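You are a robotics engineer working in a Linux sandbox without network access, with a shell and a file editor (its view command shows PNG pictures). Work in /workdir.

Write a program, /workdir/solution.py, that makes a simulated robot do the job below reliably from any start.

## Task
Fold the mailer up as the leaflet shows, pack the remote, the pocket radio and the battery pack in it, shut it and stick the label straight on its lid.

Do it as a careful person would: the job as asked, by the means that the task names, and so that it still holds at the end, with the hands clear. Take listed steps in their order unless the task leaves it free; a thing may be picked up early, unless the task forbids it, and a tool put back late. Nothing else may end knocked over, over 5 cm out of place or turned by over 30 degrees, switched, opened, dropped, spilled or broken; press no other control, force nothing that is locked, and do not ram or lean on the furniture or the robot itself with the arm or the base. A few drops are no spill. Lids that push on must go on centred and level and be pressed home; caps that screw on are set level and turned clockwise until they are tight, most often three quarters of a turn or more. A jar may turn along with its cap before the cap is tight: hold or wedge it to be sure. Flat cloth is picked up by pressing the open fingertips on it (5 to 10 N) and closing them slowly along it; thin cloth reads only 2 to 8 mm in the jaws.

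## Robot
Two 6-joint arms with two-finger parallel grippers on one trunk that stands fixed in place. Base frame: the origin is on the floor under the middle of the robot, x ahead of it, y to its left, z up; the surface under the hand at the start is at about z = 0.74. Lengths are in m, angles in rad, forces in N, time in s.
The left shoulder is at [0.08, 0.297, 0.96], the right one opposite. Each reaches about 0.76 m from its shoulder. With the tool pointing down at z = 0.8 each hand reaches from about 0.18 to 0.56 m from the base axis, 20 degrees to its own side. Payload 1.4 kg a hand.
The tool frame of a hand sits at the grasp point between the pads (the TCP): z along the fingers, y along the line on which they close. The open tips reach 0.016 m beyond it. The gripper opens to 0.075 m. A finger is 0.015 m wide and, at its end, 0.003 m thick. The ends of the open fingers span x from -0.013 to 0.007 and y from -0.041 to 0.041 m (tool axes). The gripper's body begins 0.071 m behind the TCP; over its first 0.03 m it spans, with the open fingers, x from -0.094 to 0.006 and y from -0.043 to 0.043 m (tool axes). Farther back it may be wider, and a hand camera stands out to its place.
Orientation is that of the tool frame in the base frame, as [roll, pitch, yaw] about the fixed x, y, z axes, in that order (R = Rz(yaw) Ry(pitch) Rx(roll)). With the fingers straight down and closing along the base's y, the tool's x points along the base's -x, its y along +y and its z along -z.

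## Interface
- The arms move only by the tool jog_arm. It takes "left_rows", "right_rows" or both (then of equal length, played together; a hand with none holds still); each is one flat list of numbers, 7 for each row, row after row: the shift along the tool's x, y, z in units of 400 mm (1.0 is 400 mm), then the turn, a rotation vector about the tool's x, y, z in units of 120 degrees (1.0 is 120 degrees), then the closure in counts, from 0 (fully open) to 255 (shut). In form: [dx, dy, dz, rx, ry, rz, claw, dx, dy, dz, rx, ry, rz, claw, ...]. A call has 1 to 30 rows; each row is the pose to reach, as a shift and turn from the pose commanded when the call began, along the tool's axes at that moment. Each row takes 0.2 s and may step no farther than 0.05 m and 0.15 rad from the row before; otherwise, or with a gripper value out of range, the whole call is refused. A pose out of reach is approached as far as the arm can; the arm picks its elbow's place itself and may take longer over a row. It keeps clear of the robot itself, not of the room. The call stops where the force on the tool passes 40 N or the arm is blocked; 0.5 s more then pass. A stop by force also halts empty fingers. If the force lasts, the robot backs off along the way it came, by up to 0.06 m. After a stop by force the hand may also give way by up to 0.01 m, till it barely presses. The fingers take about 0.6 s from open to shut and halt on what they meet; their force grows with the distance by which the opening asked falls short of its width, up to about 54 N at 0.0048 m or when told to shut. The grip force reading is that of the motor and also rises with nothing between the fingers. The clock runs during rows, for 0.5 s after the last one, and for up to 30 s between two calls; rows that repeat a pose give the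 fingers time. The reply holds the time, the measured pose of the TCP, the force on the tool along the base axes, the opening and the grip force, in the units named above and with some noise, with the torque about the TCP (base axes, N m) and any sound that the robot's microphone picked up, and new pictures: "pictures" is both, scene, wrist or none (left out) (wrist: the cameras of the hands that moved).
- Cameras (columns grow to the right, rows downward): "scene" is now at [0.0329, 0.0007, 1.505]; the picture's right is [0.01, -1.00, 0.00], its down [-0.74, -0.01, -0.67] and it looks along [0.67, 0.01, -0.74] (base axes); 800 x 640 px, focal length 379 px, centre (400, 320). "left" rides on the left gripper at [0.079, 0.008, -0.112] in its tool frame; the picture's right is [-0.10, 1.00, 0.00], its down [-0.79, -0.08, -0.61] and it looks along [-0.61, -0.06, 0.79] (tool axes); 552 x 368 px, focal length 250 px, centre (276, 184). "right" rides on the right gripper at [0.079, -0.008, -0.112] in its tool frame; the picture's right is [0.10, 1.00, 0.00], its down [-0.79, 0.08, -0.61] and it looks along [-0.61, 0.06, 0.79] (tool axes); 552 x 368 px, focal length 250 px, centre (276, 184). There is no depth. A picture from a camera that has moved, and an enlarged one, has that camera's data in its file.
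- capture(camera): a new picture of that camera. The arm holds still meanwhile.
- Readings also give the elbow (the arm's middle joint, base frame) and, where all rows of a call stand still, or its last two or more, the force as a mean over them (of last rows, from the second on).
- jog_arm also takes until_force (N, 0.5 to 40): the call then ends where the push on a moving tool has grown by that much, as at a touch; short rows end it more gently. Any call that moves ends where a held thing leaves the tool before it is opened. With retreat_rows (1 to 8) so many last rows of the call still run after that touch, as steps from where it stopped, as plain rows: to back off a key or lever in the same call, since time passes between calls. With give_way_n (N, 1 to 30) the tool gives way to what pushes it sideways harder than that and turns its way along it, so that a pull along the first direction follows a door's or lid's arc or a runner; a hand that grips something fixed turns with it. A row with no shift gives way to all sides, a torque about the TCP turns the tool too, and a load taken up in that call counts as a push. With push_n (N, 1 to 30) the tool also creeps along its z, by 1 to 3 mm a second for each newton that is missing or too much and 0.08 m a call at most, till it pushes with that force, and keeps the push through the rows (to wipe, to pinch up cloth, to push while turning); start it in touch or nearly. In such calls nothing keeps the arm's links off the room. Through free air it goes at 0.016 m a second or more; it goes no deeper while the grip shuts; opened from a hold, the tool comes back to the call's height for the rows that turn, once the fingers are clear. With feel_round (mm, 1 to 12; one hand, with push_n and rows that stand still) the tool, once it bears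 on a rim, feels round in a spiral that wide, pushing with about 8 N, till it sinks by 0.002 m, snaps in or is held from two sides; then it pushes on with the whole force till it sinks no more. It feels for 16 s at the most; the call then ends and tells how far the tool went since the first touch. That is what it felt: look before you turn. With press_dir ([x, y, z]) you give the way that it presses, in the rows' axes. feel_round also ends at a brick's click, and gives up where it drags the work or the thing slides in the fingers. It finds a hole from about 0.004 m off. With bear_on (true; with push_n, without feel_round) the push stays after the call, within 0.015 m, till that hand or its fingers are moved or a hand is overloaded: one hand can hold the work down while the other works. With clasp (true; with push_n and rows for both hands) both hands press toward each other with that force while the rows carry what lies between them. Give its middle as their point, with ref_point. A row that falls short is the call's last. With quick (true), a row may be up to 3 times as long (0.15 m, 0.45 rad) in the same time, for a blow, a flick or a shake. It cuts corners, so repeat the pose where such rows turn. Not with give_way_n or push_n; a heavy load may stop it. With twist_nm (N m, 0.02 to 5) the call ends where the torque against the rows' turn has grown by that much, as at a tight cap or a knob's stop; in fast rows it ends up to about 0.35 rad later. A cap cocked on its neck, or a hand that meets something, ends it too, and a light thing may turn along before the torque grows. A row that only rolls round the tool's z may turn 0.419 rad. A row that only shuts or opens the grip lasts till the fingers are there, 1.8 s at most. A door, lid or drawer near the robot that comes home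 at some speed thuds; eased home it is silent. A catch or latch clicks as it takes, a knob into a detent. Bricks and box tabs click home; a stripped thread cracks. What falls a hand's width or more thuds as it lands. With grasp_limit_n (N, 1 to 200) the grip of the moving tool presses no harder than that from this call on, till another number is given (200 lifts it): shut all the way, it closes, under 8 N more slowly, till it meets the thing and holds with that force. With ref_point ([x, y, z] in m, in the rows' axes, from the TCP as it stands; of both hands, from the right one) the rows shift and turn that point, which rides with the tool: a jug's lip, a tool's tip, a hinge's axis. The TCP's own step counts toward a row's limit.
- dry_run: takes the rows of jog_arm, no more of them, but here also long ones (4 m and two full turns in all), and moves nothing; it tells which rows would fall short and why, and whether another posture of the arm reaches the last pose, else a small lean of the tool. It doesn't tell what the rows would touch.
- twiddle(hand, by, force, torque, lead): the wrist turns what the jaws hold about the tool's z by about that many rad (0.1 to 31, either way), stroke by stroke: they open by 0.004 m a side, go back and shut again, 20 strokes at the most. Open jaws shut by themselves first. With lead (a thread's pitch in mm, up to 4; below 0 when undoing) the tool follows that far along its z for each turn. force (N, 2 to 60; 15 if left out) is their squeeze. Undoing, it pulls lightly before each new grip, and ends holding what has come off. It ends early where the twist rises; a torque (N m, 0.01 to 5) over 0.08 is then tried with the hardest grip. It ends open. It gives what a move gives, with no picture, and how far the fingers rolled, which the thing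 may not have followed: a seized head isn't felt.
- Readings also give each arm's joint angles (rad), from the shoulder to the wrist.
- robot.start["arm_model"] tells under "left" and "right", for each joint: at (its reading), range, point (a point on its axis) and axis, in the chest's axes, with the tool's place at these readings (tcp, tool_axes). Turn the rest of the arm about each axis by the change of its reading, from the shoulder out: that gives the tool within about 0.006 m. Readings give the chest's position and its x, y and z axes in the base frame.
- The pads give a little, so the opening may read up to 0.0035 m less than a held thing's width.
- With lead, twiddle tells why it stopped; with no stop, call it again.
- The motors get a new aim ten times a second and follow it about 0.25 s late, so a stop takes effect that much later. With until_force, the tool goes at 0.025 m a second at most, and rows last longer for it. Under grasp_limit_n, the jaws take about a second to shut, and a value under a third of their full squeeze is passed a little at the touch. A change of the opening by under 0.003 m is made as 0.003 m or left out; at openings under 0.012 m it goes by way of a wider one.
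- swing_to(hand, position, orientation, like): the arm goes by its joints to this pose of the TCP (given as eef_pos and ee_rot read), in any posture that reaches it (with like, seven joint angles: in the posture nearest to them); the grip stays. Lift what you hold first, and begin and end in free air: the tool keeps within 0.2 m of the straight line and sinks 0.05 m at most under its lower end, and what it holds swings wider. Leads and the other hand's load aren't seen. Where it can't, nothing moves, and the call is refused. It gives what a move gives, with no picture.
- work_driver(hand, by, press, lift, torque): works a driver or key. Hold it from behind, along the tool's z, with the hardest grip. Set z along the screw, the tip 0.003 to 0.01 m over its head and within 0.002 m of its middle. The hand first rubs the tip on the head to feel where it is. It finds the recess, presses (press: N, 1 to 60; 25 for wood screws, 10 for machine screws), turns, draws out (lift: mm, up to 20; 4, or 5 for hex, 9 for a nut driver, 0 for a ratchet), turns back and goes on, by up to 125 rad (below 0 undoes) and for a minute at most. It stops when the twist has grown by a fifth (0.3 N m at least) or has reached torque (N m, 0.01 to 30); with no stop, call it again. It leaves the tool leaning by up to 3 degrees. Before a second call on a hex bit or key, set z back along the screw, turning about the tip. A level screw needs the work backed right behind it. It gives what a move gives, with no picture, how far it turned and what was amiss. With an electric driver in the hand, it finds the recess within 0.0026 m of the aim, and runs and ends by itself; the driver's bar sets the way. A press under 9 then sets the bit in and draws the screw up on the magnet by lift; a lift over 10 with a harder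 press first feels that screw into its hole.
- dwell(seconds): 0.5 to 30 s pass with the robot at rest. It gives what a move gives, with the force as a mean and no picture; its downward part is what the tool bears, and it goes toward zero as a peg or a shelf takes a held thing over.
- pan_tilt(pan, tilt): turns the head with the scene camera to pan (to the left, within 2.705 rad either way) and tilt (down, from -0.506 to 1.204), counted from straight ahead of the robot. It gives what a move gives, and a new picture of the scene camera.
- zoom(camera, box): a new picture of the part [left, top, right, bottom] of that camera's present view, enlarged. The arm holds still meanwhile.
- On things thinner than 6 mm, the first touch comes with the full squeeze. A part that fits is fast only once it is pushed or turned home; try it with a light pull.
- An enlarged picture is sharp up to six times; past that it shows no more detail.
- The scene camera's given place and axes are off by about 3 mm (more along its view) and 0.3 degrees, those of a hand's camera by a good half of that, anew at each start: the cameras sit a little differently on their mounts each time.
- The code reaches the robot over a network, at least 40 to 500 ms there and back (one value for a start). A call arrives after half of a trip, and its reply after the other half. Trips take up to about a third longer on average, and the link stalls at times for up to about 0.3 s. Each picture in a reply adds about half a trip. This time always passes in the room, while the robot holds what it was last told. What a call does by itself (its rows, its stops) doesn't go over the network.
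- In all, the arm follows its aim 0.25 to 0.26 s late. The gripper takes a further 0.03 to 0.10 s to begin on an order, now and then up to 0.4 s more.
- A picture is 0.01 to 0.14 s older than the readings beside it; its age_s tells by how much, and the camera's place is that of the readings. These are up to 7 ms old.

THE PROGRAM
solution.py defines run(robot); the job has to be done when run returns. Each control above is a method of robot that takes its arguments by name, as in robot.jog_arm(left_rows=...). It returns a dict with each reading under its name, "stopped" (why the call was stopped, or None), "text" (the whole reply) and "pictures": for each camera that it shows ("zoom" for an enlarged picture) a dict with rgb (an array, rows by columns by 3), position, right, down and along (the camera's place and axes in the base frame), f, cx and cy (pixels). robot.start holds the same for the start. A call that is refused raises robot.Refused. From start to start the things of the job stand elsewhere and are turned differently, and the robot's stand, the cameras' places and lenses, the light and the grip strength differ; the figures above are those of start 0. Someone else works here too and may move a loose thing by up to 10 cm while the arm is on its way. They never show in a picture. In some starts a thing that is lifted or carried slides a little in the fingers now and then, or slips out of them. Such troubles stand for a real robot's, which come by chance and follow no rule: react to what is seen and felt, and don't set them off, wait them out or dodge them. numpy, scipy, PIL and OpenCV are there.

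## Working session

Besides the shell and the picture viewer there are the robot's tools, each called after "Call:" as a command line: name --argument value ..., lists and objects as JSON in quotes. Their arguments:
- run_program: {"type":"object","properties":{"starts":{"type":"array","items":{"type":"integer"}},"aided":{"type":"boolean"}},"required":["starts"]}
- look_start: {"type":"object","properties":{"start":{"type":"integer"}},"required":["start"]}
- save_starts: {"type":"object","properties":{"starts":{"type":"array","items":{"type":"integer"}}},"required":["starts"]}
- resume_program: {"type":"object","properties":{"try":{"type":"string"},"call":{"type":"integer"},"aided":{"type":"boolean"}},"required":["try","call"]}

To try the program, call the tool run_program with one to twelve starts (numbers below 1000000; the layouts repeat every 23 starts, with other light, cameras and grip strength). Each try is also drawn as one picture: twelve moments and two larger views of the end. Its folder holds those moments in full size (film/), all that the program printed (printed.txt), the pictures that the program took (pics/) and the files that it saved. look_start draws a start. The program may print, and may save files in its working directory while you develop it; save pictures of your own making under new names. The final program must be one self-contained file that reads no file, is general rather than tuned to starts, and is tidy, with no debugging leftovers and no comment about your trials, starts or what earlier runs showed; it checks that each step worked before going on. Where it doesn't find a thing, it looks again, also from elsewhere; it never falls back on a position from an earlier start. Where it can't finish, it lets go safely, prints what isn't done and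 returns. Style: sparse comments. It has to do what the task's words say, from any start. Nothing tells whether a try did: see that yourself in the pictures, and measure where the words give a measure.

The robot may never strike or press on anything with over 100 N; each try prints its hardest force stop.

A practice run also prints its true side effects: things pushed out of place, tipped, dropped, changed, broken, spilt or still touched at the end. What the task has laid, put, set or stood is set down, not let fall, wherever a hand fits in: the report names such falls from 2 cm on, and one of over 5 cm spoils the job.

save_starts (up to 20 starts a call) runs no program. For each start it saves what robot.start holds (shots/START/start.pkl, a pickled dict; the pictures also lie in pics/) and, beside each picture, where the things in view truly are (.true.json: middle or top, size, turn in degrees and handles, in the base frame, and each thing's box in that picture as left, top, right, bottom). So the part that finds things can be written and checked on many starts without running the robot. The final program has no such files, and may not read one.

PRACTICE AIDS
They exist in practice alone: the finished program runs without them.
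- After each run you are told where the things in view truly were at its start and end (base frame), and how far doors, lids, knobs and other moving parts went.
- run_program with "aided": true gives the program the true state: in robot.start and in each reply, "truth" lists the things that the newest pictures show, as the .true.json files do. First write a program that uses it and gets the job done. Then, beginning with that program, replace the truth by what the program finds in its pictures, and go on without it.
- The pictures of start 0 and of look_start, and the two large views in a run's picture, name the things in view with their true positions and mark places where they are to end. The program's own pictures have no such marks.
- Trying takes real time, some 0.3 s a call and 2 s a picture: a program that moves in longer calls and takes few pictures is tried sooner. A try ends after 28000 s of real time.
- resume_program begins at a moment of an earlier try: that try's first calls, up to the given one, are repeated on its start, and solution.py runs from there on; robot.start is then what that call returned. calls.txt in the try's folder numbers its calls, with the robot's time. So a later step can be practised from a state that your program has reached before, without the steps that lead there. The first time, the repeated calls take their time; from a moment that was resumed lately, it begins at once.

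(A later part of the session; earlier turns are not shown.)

```bash
cd /workdir && wc -l src/*.py && cat build.py && cat tmp/fall.sh && cat tmp/full.py tmp/full2.py && cat src/x_dev.py
```

```text
   120 src/a_core.py
   104 src/b_model.py
   371 src/c_robot.py
   263 src/d_see.py
   154 src/d_track.py
   202 src/e_survey.py
   106 src/f_plan.py
    93 src/f_slide.py
   480 src/g_fold.py
   125 src/h_shut.py
   167 src/i_pack.py
   104 src/j_label.py
   186 src/k_run.py
   128 src/x_dev.py
  2603 total
import sys,glob,pickle,base64,zlib
parts=[open(f).read() for f in sorted(glob.glob('src/[a-w]_*.py'))]
if len(sys.argv)>1:
    parts.append(open('src/x_dev.py').read())
    if len(sys.argv)>2:
        raw=open(sys.argv[2],'rb').read(); print('resume at call',pickle.loads(raw)['calls'])
        parts.append('STATE = %r\n'%base64.b64encode(zlib.compress(raw)))
    parts.append(open(sys.argv[1]).read())
s=''.join(parts); compile(s,'solution.py','exec'); open('solution.py','w').write(s)
#!/bin/bash
# dry-run all layouts into /tmp/fake/N.txt
mkdir -p /tmp/fake; for s in ${@:-0 1 2 3 4 5 6 7 8 9 10 11}; do echo $s; done | xargs -P2 -I{} sh -c 'OMP_NUM_THREADS=1 OPENBLAS_NUM_THREADS=1 python3 /workdir/tmp/fake2.py {} > /tmp/fake/{}.txt 2>&1'
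for s in ${@:-0 1 2 3 4 5 6 7 8 9 10 11}; do echo "#### $s"; awk '/^== STEP/{st=$3} /holder vs/{next} /   call /{if(seen[st]++)next} /places|DREW|GAVE|CRASH|Error|FAKE|sim time|go |room -(1[2-9]|[2-9][0-9])|arms -[3-9]|arms -[1-9][0-9]|things -|stand -[1-9][0-9]|joint [01] /{print st":"$0}' /tmp/fake/$s.txt | cut -c1-150; done
def run(robot):
    dev_run(robot, quiet=True)
def FORCE_RETRY(job, arm, gap):
    p = job.things['feeder'][0][:2, 3]
    for x, y, hand, g in ((0.5216, -0.3628, 'left', 0.026), (0.62, -0.302, 'right', 0.026), (0.435, -0.469, 'right', 0.033), (0.588, -0.466, 'left', 0.019)):
        if job.tries == 0 and np.hypot(p[0] - x, p[1] - y) < 0.022 and arm.hand == hand and gap == g:
            print('FORCED RETRY')
            return True
def run(robot):
    dev_run(robot, quiet=True)


import pickle as _pickle, base64 as _b64, zlib as _zlib, time as _time, traceback as _tb
from PIL import Image as _Image
np.set_printoptions(precision=4, suppress=True, linewidth=200)
def save(name, obj):
    _pickle.dump(obj, open(name + '.pkl', 'wb'))
def savepic(name, pic):
    _Image.fromarray(pic['rgb'] if isinstance(pic, dict) else pic).save(name + '.png')
def _plain(o):
    return {k: v for k, v in o.__dict__.items() if k not in ('robot', 'bot', 'left', 'right', 'arms', 'chain', 'reply', 'head', 'holder', 'rgb', 'tints')}
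def _state(job):
    bot = job.bot
    return dict(job=_plain(job), holder=job.holder and job.holder.hand, bot=_plain(bot), arms=[_plain(a) for a in bot.arms], chains=[a.chain.__dict__ for a in bot.arms],
                head=_plain(bot.head), calls=bot.calls)
def checkpoint(job, name):
    save(f'ck_{name}', _state(job))
    print('CHECKPOINT', name, 'call', job.bot.calls, 'clock', _log[-1]['clock'] if _log else 0, 'real %.0f' % (_time.time() - _t0), flush=True)
def restore(robot, d=None):
    d = d or _pickle.loads(_zlib.decompress(_b64.b64decode(STATE)))
    def make(cls, dd):
        o = cls.__new__(cls); o.__dict__.update(dd); return o
    job = make(Job, d['job']); bot = job.bot = make(Robot, d['bot']); bot.robot = robot
    bot.arms = tuple(make(Arm, a) for a in d['arms']); bot.left, bot.right = job.left, job.right = bot.arms
    for a, c in zip(bot.arms, d['chains']): a.chain = make(Chain, c)
    bot.head = make(View, d['head']); bot.reply = robot and robot.start
    bot.__dict__.setdefault('moved', ()); bot.__dict__.setdefault('clicks', 0); bot.__dict__.setdefault('aims', {}); job.__dict__.setdefault('tries', 0)
    for a in bot.arms: a.__dict__.setdefault('trim', np.zeros(3)); a.__dict__.setdefault('adrift', False)
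    job.holder = d.get('holder') and getattr(job, d['holder'])
    return job
NAMES = {'front wall': 'front', 'back wall': 'back', 'lid': 'lid', 'tuck flap': 'flap'}
for _s, _S in (('left', 'L'), ('right', 'R')):
    for _a, _b in (('front ear', 'fear'), ('back ear', 'bear'), ('lid wing', 'wing'), ('outer wall', 'outer'), ('wall top', 'top'), ('inner wall', 'inner')): NAMES[_s + ' ' + _a] = _b + _S
def truth(reply):
    return {t['name'].replace('mailer ', '').replace('pocket ', ''): t for t in reply.get('truth') or []}
def angles_of(reply):
    return {NAMES[n]: t['now'] for n, t in truth(reply).items() if n in NAMES and 'now' in t}
_t0, _log, _shots, _said = _time.time(), [], [], {}
_call = Robot.call
def _logged(self, name, **args):
    r = _call(self, name, **args)
    if 'left_eef_pos' in r:
        _log.append(dict(n=self.calls, name=name, clock=r.get('clock'), truth=r.get('truth'), stopped=r['stopped'], text=r['text'][-200:],
                         **{a.hand: dict(q=a.q, order=a.order, aim_q=a.aim_q, F=a.force, gap=a.gap, grip=r[a.hand + '_gripper_force']) for a in self.arms}))
    return r
Robot.call = _logged
def news(reply):
    """the true angles that changed since they were last printed"""
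    out = {n: round(a) for n, a in angles_of(reply).items() if abs(a - _said.get(n, 0)) > 2.5}
    _said.update(out)
    return ' '.join(f'{n}={a}' for n, a in out.items())
def _box(reply):
    m = truth(reply).get('mailer')
    return '(%.0f %.0f %.0f%s)' % (m['centre'][0] * 1e3, m['centre'][1] * 1e3, m['yaw'], ' t%d' % m['tilt'] if m['tilt'] else '') if m else ''
def _f(v):
    return '[' + ' '.join('%.0f' % x for x in v) + ']'
def say(job, a, tag, point=(0, 0, TIP)):
    r = job.bot.reply; at = lambda T: _f(apply(inv(job.B) @ T, point) * 1e3)
    print(job.bot.calls, tag, a.hand[0], at(a.now), 'aim', at(a.aim), 'F', _f(a.force @ job.B[:3, :3]), _box(r), news(r))
def _shot(im, name):
    out = np.zeros((288, 360, 3), np.uint8); h = round(360 * im.shape[0] / im.shape[1])
    out[:h] = cv2.resize(im, (360, h), interpolation=cv2.INTER_AREA)[:288]
    cv2.putText(out, name, (4, 18), 0, 0.55, (255, 255, 0), 2)
    _shots.append(out)
    k = (len(_shots) - 1) // 16
    S = _shots[16 * k:]; S = S + [0 * out] * (-len(S) % 4)
    cv2.imwrite(f'sheet{k}.jpg', np.vstack([np.hstack(S[i:i + 4]) for i in range(0, len(S), 4)])[..., ::-1])
def _keep(job, view, **more):
    cv2.imwrite(f'v{job.bot.calls}.png', view.rgb[..., ::-1])
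    save(f'v{job.bot.calls}', dict(view=_plain(view), truth=job.bot.reply.get('truth'), state=_state(job), **more))
def audit(job, view, prior, spread, x, expected, share, clear, attempt):
    r = job.bot.reply; m = truth(r).get('mailer'); true = angles_of(r); est = dict(zip(FOLDS, np.degrees(x[3:])))
    err = _f([(x[0] - m['centre'][0]) * 1e3, (x[1] - m['centre'][1]) * 1e3, wrap(np.degrees(x[2]) - m['yaw'], 360)]) if m else ''
    bad = ' '.join(f'{n}:{est[n]:.0f}/{true.get(n, np.nan):.0f}' for n in FOLDS if n in expected or abs(est[n] - true.get(n, est[n])) > 6)
    print(job.bot.calls, f'LOOK{len(_shots)} try {attempt} share {share:.2f}', '' if clear else 'unclear', 'at', _f([x[0] * 1e3, x[1] * 1e3, np.degrees(x[2])]), 'moved', _f((x - prior)[:3] * [1e3, 1e3, 57.3]), 'err', err, bad, '|', news(r))
    im = view.rgb.copy()
    for T, plate in zip(panel_frames(flat_pose(*x[:3]), est).values(), PLATES):
        cv2.polylines(im, [view.project(apply(T, plate[1::2])).round().astype(np.int32)], True, (0, 255, 0), 1)
    _shot(im, f'{len(_shots)} @{job.bot.calls} ' + ' '.join(expected)); _keep(job, view, prior=prior, spread=spread, x=x, expected=expected)
def audit_thing(job, view, name, F, slid=None):
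    t = truth(job.bot.reply).get(name); im = view.rgb.copy()
    if F is not None:
        cv2.polylines(im, [view.project(apply(F, block_corners(SIZES[name])[:4])).round().astype(np.int32)], True, (0, 255, 0), 1)
    print(job.bot.calls, f'THING{len(_shots)}', name, None if F is None else _f([*F[:2, 3] * 1e3, np.degrees(yaw_of(F))]), 'true', t and (_f([*np.array(t['centre']) * 1e3, t['yaw'], t['tilt']])), '' if slid is None else 'slid %.0f' % (slid * 1e3))
    _shot(im, f'{len(_shots)} @{job.bot.calls} {name}'); _keep(job, view, name=name, F=F)
def peek(job, name, p=(0, 50, 60), s=0.2):
    v = job.bot.overview(apply(job.B, [vec(*p) / 1000 + s * vec(a, b, 0) for a in (-1, 1) for b in (-1, 1)]), 0.0)
    _shot(v.rgb, f'{len(_shots)} @{job.bot.calls} {name}'); _keep(job, v)
    print(job.bot.calls, f'PEEK{len(_shots) - 1}', name, _box(job.bot.reply), news(job.bot.reply))
def lab(job, tag, F=None):
    peek(job, tag, (20, 0, 75) if F is None else apply(inv(job.B), F[:3, 3]) * 1000, 0.11); t = truth(job.bot.reply).get('label', {})
    print('   label', [t.get(k) for k in ('centre', 'yaw', 'tilt', 'foot_top_z')], job.right.gap)
def explain(job, name, arm, option, room, slack, balls, states, skip, avoid):
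    names = ['table', 'stand'] + [n for n in job.things if n not in skip] + [n for n in PANELS if n not in skip for _ in range(1 + n.startswith('wing'))]
    worst = []
    for k, state in enumerate(states or [None] * len(balls)):
        for n, b in zip(names, blocks(job, state, skip)):
            g = gap_to_blocks(balls[k], [b]) - ROOM; worst.append((g.min(), n, k, g.argmin()))
    if avoid is not None:
        g = gap_to_balls(balls, avoid) - 0.012; k, i = np.unravel_index(g.argmin(), g.shape); worst.append((g.min(), 'arm', k, i))
    seen = {}
    for g, n, k, i in sorted(worst):
        if g < 0.002 and n not in seen: seen[n] = '%s:%.0f@%d/%s' % (n, g * 1e3, k, 'arm%d' % i if i < 10 else 'body%d' % (i - 10) if i < 10 + len(BODY_BALLS) else 'fin%d' % ((i - 10 - len(BODY_BALLS)) % len(FINGER_BALLS)))
    print('  choose', name, arm.hand[0], [round(float(o), 3) for o in option], 'room %.0f slack %.2f' % (room * 1e3, slack), *list(seen.values())[:4])
_print, _brief = print, []
def dev_run(robot, first=0, last=99, job=None, quiet=False):
    global print
    if quiet:
        _out = open('log.txt', 'w')
        def print(*a, **k):
            _print(*a, file=_out, flush=True)
            if isinstance(a[0], str) and a[0].startswith(('GAVE', 'CRASH', 'ALL DONE')): _print(*a)
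    job = job or (restore(robot) if first else Job(robot))
    try:
        for k, step in list(enumerate(steps(job)))[first:last]:
            print(f'== STEP {k} {step[0]}')
            insist(job, *step)
            checkpoint(job, k + 1)
        if last >= len(steps(job)): withdraw(job); print('ALL DONE')
    except Trouble as t:
        print('GAVE UP', t, [f'{f.name}:{f.lineno}' for f in _tb.extract_tb(t.__traceback__)][1:])
    except Exception:
        print('CRASH', _tb.format_exc()[-900:])
    finally:
        save('log', _log)
    return job
def FORCE_RETRY(job, arm, gap):
    return False
```

```bash
cd /workdir && cat src/f_plan.py
```

```text
# ---------------------------------------------------------------- finding room for the hands
def other(job, arm):
    return job.right if arm is job.left else job.left


def blocks(job, angles=None, skip=()):
    return FIXED + [block for name, block in job.things.items() if name not in skip] + panel_blocks(job.B, {**job.angles, **(angles or {})}, skip)


def choose(job, arm, stroke, ranges, states=None, gap=0.0, avoid=None, name='', skip=(), least=-0.03):
    """The arguments of `stroke`, out of all in `ranges`, whose poses are in reach and have most room.

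    The first value of each range is the one liked best. `states` gives the panels' angles at each pose."""
    index = np.array(list(np.ndindex(*map(len, ranges))))
    options = [[r[i] for r, i in zip(ranges, row)] for row in index]
    q, miss = arm.joints_for(np.array([stroke(*o) for o in options]), arm.chain.at)
    slack = arm.slack(q).min(1)
    ok = np.flatnonzero((miss.max(1) < 0.001) & (slack > 0.03))
    if not len(ok):
        raise Trouble(f'the {arm.hand} arm cannot reach {name}')
    balls = arm.balls(q[ok], gap)
    room = np.min([(gap_to_blocks(balls[:, k], blocks(job, state, skip)) - ROOM).min(1)
                   for k, state in enumerate(states or [None] * q.shape[1])], 0)
    if avoid is not None:
        room = np.minimum(room, [gap_to_balls(b, avoid).min() - 0.012 for b in balls])
    score = np.minimum(room, 0) * 3 + np.minimum(room, 0.012) + 0.02 * np.minimum(slack[ok], 0.3) - 0.0007 * index[ok].sum(1)
    best = score.argmax()
    explain(job, name, arm, options[ok[best]], room[best], slack[ok[best]], balls[best], states, skip, avoid)
    if room[best] < least:
        raise Trouble(f'the {arm.hand} hand has no room at {name}')
    return options[ok[best]], balls[best]


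def go(job, arm, T, claw=None, **options):
    """Take a hand to a pose by a way that is clear of everything."""
    goal, miss = arm.joints_for(T, arm.chain.at)
    job.bot.note_miss(arm, miss, -1)
    claw = arm.claw if claw is None else claw
    near, beside = blocks(job), other(job, arm)
    beside = beside.balls(beside.q, beside.gap)
    gaps = [gap_for(arm.claw), gap_for(claw)]

    def clearance(balls):
        return np.minimum(gap_to_blocks(balls, near), gap_to_balls(balls, beside))
    ends = np.array([arm.aim_q, goal])
    at_ends = [arm.balls(q, g) for q, g in zip(ends, gaps)]
    at_ends = [(b[:, :3], clearance(b)) for b in at_ends]

    def judge(vias):
        route = np.concatenate([np.broadcast_to(ends[0], (len(vias), 1, 6)), vias, np.broadcast_to(goal, (len(vias), 1, 6))], 1)
        Q = np.concatenate([np.linspace(route[:, k], route[:, k + 1], n, axis=1)[:, 1:] for k, n in enumerate((8, 17, 8))], 1)
        lack = 0
        for part, gap in [(slice(0, 16), gaps[0]), (slice(7, None), gaps[1])] if gaps[0] != gaps[1] else [(slice(None), gaps[0])]:
            balls = arm.balls(Q[:, part], gap)
            P = balls[..., :3]
            wanted = np.minimum(0.022, np.minimum(*[c - 0.002 + 0.15 * np.linalg.norm(P - p, axis=-1) for p, c in at_ends]))
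            stride = np.linalg.norm(np.gradient(P, axis=1), axis=-1)
            lack = np.maximum(lack, (wanted + np.maximum(stride / 2 - 0.012, 0) - clearance(balls)).max((1, 2)))
        return lack, abs(np.diff(route, axis=1)).max(2).sum(1)
    raised = [arm.joints_for(np.array([shifted(arm.true(q), h * UP) for q in ends]), ends, 0.1)[0] for h in (0.03, 0.06, 0.1, 0.16)]
    vias = np.array([np.linspace(*ends, 6)[[1, 4]]] + raised + [[a[0], b[1]] for a in raised for b in raised])
    dice = np.random.default_rng(0)
    for spread in (0.3, 0.2, 0.3, 0.12, 0.2, 0.08, 0.05, 0):
        lack, length = judge(vias)
        order = np.argsort(lack + 0.002 * length)
        if lack[order[0]] < 0.002 or not spread:
            break
        best = vias[order[:4]]
        vias = np.concatenate([best, np.repeat(best, 20, 0) + dice.normal(0, spread, (80, 2, 6)) * [0.6, 0.6, 0.8, 1, 1, 1]])
        vias = np.clip(vias, arm.chain.range[:, 0] + 0.05, arm.chain.range[:, 1] - 0.05)
    if lack[order[0]] > 0.003:
        print('  go', arm.hand, 'lack %.0f' % (lack[order[0]] * 1e3), 'ends', [round(c.min() * 1e3) for _, c in at_ends])
    if lack[order[0]] > 0.02:
        raise Trouble(f'the {arm.hand} hand found no clear way')
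    a, b = vias[order[0]]
    arm.trim = np.zeros(3)
    reply = job.bot.glide({arm: [(a, arm.claw), ((a + b) / 2, claw), (b, claw), (goal, claw)]}, **options)
    if arm.adrift:
        job.bot.swing(arm, goal)
    if apart(arm.now, T)[0] > 0.025:
        raise Trouble(f'the {arm.hand} hand did not arrive')
    return reply


def go_laden(job, arm, T, load, **options):
    """The same with a thing in the fingers, given as balls in the tool frame."""
    arm.load = load
    try:
        return go(job, arm, T, **options)
    finally:
        arm.load = load[:0]


def go_both(job, goals):
    """Take the hands to their (pose, claw), the one first whose goal is free."""
    def room(arm):
        T, claw = goals[arm]
        beside = other(job, arm)
        return gap_to_balls(arm.balls(arm.joints_for(T, arm.chain.at)[0], gap_for(claw)), beside.balls(beside.q, beside.gap)).min()
    order = sorted(goals, key=room, reverse=True)
    if room(order[0]) < 0.01:
        go(job, other(job, order[0]), rest_pose(other(job, order[0])))
    for arm in order:
        go(job, arm, *goals[arm])
```

```bash
cd /workdir && cat src/j_label.py src/k_run.py
```

```text
# ---------------------------------------------------------------- the label
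LABEL = vec(0.076, 0.114)
NIP = 0.012
# How much deeper the label gets into the fingers as they shut on it.
CREEP = 0.009
LID_TOP = 0.0675


def tab_pose(F, turn, flip, pitch, back=0):
    """The pose that holds the free end of a label lying at F, bent up by `pitch`; the fingers lie at `turn` to its length."""
    along = vec(-sin(turn), cos(turn), 0)
    tip = pose(rot([-rad(pitch), 0, 0]), (0.024 * np.clip(turn / 60, -1, 1), NIP - LABEL[1] / 2, 0))
    return F @ tip @ tool_at(-back * along, along, flip * np.cross(UP, along))


def scoop(job, F, grip, pitch):
    """Rows that bring the lower finger under the label's free end, lift that end and shut on it."""
    below = NIP * sin(pitch) / cos(pitch) + 0.005
    gap = (below + 0.008) / cos(pitch)
    return [(shifted(by_finger(job, tab_pose(F, *grip, pitch, back), g, (0, 0, -1)), z * UP - short * F[:3, 1]), claw_for(g))
            for back, short, z, g in ((0.04, 0.008, -below, gap), (0, 0.022, -below, gap), (0, 0, -below, gap), (0, 0, 0.002, gap), (0, 0, 0.002, 0))]


def label_goal(job):
    return job.B @ pose(p=(0.02, 0.003, LID_TOP))


def lowered(job, grip, pitch, slope, above=0):
    """The held label's far end is over its place while the label slopes down to it."""
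    free = LABEL[1] - NIP
    return tab_pose(label_goal(job) @ pose(p=(0, CREEP + free * (1 - cos(slope)), free * sin(slope) + above)), *grip, pitch)


def label_grip(job, F):
    def stroke(turn, flip, taking, laying):
        return ([T for T, _ in scoop(job, F, (turn, flip), taking)[:3:2]] + [lowered(job, (turn, flip), laying, s, 0.01) for s in (laying + 12, 2)]
                + [shifted(lowered(job, (turn, flip), laying, 2, 0.01), job.way(0, -0.038, 0))])
    (turn, flip, taking, laying), _ = choose(job, job.right, stroke, ((0, 15, -15, 30, -30, 45), (-1, 1), (40, 30, 50, 58), (25, 32, 40, 48, 56)),
                                             [{'lid': 90, 'flap': 90}] * 5, 0.02, name='the label', skip=['lid', 'flap'], least=-0.008)
    return (turn, flip), taking, laying


def take_label(job, F, grip, pitch):
    bot, arm = job.bot, job.right
    rows = scoop(job, F, grip, pitch)
    view = bot.hand_view(arm, go(job, arm, *rows[0], pictures='wrist'))
    seen = job.spot(view, 'label', F[:3, 3])
    audit_thing(job, view, 'label', seen)
    if seen is not None and np.linalg.norm(seen[:3, 3] - F[:3, 3]) > 0.02:
        raise Trouble('the label has moved')
    bot.move({arm: rows[1:3]}, speed=0.06)
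    bot.settle({arm: rows[2][0]}, 0.0015)
    bot.move({arm: rows[3]}, speed=0.03)
    bot.move({arm: rows[4]}, speed=0.015, rest=3, grasp_limit_n=200)
    lab(job, 'shut', F)
    free = LABEL[1] - NIP
    bot.move({arm: [tab_pose(F @ pose(p=(0, free * (1 - cos(a)), free * sin(a) + h)), *grip, pitch) for a, h in ((15, 0), (30, 0), (pitch + 10, 0), (pitch + 10, 0.03))]}, speed=0.06)
    lab(job, 'peeled', F)


def lay_label(job, grip, pitch):
    bot, left, right = job.bot, job.left, job.right
    hanging = pitch + 14
    label = balls_at(inv(tab_pose(np.eye(4), *grip, 0)), [(x, y, 0) for x in (-0.025, 0.025) for y in (-0.015, 0.015, 0.045)], 0.016)
    go_laden(job, right, lowered(job, grip, pitch, hanging, 0.04), label)
    bot.move({right: lowered(job, grip, pitch, hanging, 0.012)}, speed=0.1)
    lab(job, 'hover')
    bot.move({right: [lowered(job, grip, pitch, slope) for slope in (hanging, 0.6 * hanging, 10, 2)]}, speed=0.04)
    hold_down(job, left, (-20,), (25, 35), (180, 165, 195), right.balls(right.q, 0.02), [{}], z=LID_TOP * 1000, force=10)
    bot.move({right: (by_finger(job, lowered(job, grip, pitch, 3), 0.014, (0, 0, -1)), claw_for(0.014))}, speed=0.03, rest=3)
    bot.move({right: [shifted(right.aim, job.way(0, -out, 0.1 * out)) for out in (0.008, 0.038)]}, speed=0.04)
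    lab(job, 'out')
    let_go(job, left)


def press_label(job):
    """Dab the label down, along its middle and then along its edges."""
    arm = job.right

    def tip(y, z, force=0):
        return arm.pressing(inward(job, arm, (20, y, LID_TOP * 1000 + z), 90, 12, 0), -force * UP)
    job.free_view()
    for gap, ys in ((0, range(13, -53, -13)), (0, (26, 39, 52)), (0.052, range(52, -53, -26))):
        go(job, arm, tip(ys[0], 15), claw_for(gap))
        job.bot.move({arm: [row for y in ys for row in (tip(y, 8), tip(y, 0), tip(y, 0, 7), tip(y, 0, 7.1), tip(y, 0), tip(y, 10))]}, speed=0.1)
        lab(job, 'dabbed')
    job.free_view()


def stick_label(job):
    job.free_view()
    F = job.search('label')
    grip, taking, laying = label_grip(job, F)
    take_label(job, F, grip, taking)
    lay_label(job, grip, laying)
    press_label(job)
    job.look()
    view = job.bot.overview(corners(job.B, job.angles), 0.3)
    seen = job.spot(view, 'label', job.B[:3, 3], TABLE + LID_TOP)
    audit_thing(job, view, 'label', seen)
    if seen is None or apart(seen, label_goal(job))[0] > 0.04:
        raise Trouble('the label is not on the lid')


# ---------------------------------------------------------------- the job
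def first_that_suits(job, places, suits):
    """The first of these places for the mailer that passes the test, or else the last."""
    B = job.B
    try:
        for job.B in places:
            if suits(job):
                break
        return job.B
    finally:
        job.B = B


def feeder_room(job, poses, gap):
    """For each pose of the right hand, the room that the feeder leaves it."""
    balls = job.right.balls(job.right.joints_for(np.array(poses), job.right.chain.at)[0], gap)
    return (gap_to_blocks(balls, [job.things['feeder']]) - np.maximum(ROOM, 0)).min(1)


def side_fits(job):
    """Whether the right hand has room to get at the flat side and the back ear."""
    under = [side_pose(job, job.right, (260, 0, 16), 58, 0, *place) for place in ((-15, 12), (-25, 20), (-35, 28))]
    return feeder_room(job, under, 0).max() > 0.012 and feeder_room(job, [job.tool((130, 108, 21), 190, 42, 135)], 0)[0] > 0.004


def roll_fits(job):
    firsts = [roll_stages(job, 50, rolled)[0][:3] for rolled in (45, 110)]
    return all(feeder_room(job, [side_pose(job, job.right, *stage, -25, 20)], stage[2])[0] > 0.003 for stage in firsts)


def label_fits(job):
    try:
        return bool(label_grip(job, job.places['label']))
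    except Trouble:
        return False


def turn_for_label(job):
    places = [job.stations['home'] @ pose(rot([0, 0, rad(a)])) for a in (0, 15, 30, -15, 42, -30, 0)]
    job.stations['last'] = first_that_suits(job, places, label_fits)
    carry(job, job.left, job.stations['last'])


def make_room(job):
    """Choose where to work, move away what lies there, and slide the blank there."""
    work = work_place(job)
    near = station(job, work[1, 3])
    aside = first_that_suits(job, [station(job, y) for y in np.arange(work[1, 3], 0.24, 0.02)], side_fits)
    home = first_that_suits(job, [station(job, y) for y in np.arange(max(0.05, work[1, 3] - 0.05), 0.19, 0.01)], roll_fits)
    job.stations = {'work': work, 'near': near, 'aside': aside, 'home': home}
    blank = np.vstack([FLAT[0][::3], inner_points({})[::2]])
    left_hand = np.array([(-185, 210, 0), (-220, 212, 0), (-260, 215, 0), (-270, -20, 0), (-295, -20, 0)]) / 1000
    box = blank[(abs(blank[:, 0]) < 0.17) & (abs(blank[:, 1]) < 0.1)]
    route = slide_route(job, work)
    busy = [balls_at(B, blank, min(0.022, 0.008 * k)) for k, B in enumerate(route)]
    busy += [balls_at(B, left_hand, vec(28, 38, 48, 32, 32) / 1000) for B in (work, near)] + [balls_at(near, blank, 0.015)]
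    busy += [balls_at(B, box, 0.025) for B in (aside, home)]
    print('places', work[:2, 3], near[:2, 3], aside[:2, 3], home[:2, 3])
    clear_away(job, np.vstack(busy))
    slide_blank(job, work)


def steps(job):
    """What is to be done, where, the hand that holds the box meanwhile, the action, and the least angles that it must leave."""
    left, right = job.bot.arms

    def side(arm, place):
        letter = side_of(job, arm)[1]
        ears = [(f'fold a {arm.hand} ear in', place, other(job, arm), (fold_ear, arm, kind), {kind + letter: 62}) for kind in ('fear', 'bear')]
        return ears + [(f'raise the {arm.hand} side', place, other(job, arm), (crease_side, arm), {'outer' + letter: 35, 'top' + letter: 25})]
    return [
        ('find the things', None, None, (Job.get_ready,), {}),
        ('lay the mailer straight', None, None, (make_room,), {}),
        ('crease the front wall', 'work', None, (crease_front,), {'front': 15}),
        ('crease the back wall', 'work', None, (raise_back,), {'back': 30}),
        ('raise the front wall', 'work', None, (raise_front, left, 2), {'front': 62}),
        ('raise the back wall', 'near', None, (overfold_back,), {'back': 85}),
        ('lean the lid back', 'near', right, (lean_back, left, 'back', 66, 1), {}),
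        *side(left, 'near'),
        *side(right, 'aside'),
        ('stand the back wall up', 'home', left, (stand_up, right, 'back', 101, 82, 0), {}),
        ('lock the right side', 'home', left, (latch_side, right), {'topR': 80}),
        ('lock the left side', 'home', right, (latch_side, left), {'topL': 80}),
        ('open the lid wide', 'home', right, (lean_back, left, 'lid', -50, 4), {}),
        *[('pack the ' + name, 'home', None, (pack, name), {}) for name in PACKING],
        ('stand the lid up', 'home', right, (stand_up, left, 'lid', 22, 0, 2), {'lid': -8}),
        ('fold the left wing', 'home', right, (fold_wing, left), {'wingL': 78}),
        ('fold the tuck flap', 'home', left, (fold_flap, right), {}),
        ('fold the right wing', 'home', left, (fold_wing, right), {'wingR': 78}),
        ('turn the box for the label', None, left, (turn_for_label,), {}),
        ('shut the lid', 'last', None, (shut_lid,), {'lid': 86}),
        ('stick the label on', None, None, (stick_label,), {})]


def meets_leaflet(job):
    return job.angles['back'] < 15 and outline_gap(job.B, [job.things['leaflet']]).min() < 0.003


def bring(job, place, holder):
    """See that the mailer is at its place and held as it should be."""
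    if holder:
        hold_with(job, holder)
    if place and holder:
        carry(job, holder, job.stations[place])
    elif place and not near_to(job.B, job.stations[place], 0.015 if meets_leaflet(job) else 0.04, 7):
        if job.angles['front'] < 55:
            slide_blank(job, job.stations[place])
        elif job.angles['lid'] < 30:
            carry(job, job.left if job.B[1, 3] > 0 else job.right, job.stations[place])
    hold_with(job, holder)


def draw_back(job, arm):
    """Open the fingers a little, and draw the hand back along them as far as it has room."""
    bot = job.bot
    bot.glide({arm: [(arm.q, arm.claw)]})
    bot.grip({arm: claw_for(arm.gap + 0.016)}, grasp_limit_n=200)
    beside, way = other(job, arm), []
    for length in np.arange(0.02, 0.125, 0.02):
        q = arm.joints_for(shifted(arm.now, length * (0.3 * UP - arm.now[:3, 2])), arm.q)[0]
        balls = arm.balls(q, arm.gap)
        near = FIXED[1:] + [block for name, block in job.things.items() if name not in PACKING]
        if way and min(gap_to_blocks(balls, near).min(), gap_to_balls(balls, beside.balls(beside.q, beside.gap)).min()) < 0.005:
            break
        way.append((q, arm.claw))
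    bot.glide({arm: way})


def withdraw(job):
    """Take the working hand out while the other still holds, then let go; park both."""
    bot, holder = job.bot, job.holder
    if holder and holder.hand in bot.aims:
        bot.glide({holder: bot.aims[holder.hand]})
    job.holder, bot.aims = None, {}
    for arm in sorted(bot.arms, key=lambda a: (a is holder, a.hand not in bot.moved)):
        if apart(arm.now, rest_pose(arm))[0] > 0.05:
            if arm is holder and near_to(arm.now, arm.held, 0.015, 15):
                unclamp(job, arm)
            else:
                draw_back(job, arm)
    job.free_view()


def look_again(job, before, least):
    """After a mishap, a step's folds may be as they were before it or as it should leave them."""
    names = [n for n in FOLDS if n in least or abs(job.angles[n] - before[n]) > 8]
    job.look(failed={n: before[n] for n in names}, **{n: max(job.angles[n], least.get(n, -90) + 4) for n in names})


def insist(job, what, place, holder, action, least):
    """Do a step until a look shows that it has worked."""
    lack, lost = np.inf, False
    for job.tries in range(6):
        try:
            if lost:
                withdraw(job)
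                if job.B is not None and action[0] is not Job.get_ready:
                    look_again(job, before, least)
            lost, before = True, dict(job.angles)
            bring(job, place, holder)
            action[0](job, *action[1:])
            lack, lost = max([a - job.angles[n] for n, a in least.items()], default=0), False
            if lack <= 0:
                return
            print(f'{what}: {lack:.0f} degrees short')
        except (Trouble, job.bot.robot.Refused) as trouble:
            print(f'{what}: {trouble}')
    if lost or lack > 8:
        raise Trouble(what)


def run(robot):
    job = Job(robot)
    todo = steps(job)
    try:
        while todo:
            insist(job, *todo[0])
            del todo[0]
    except Trouble:
        print('Not done: ' + ', '.join(step[0] for step in todo))
    try:
        withdraw(job)
    except (Trouble, robot.Refused) as trouble:
        print(f'The hands are not parked: {trouble}')
```

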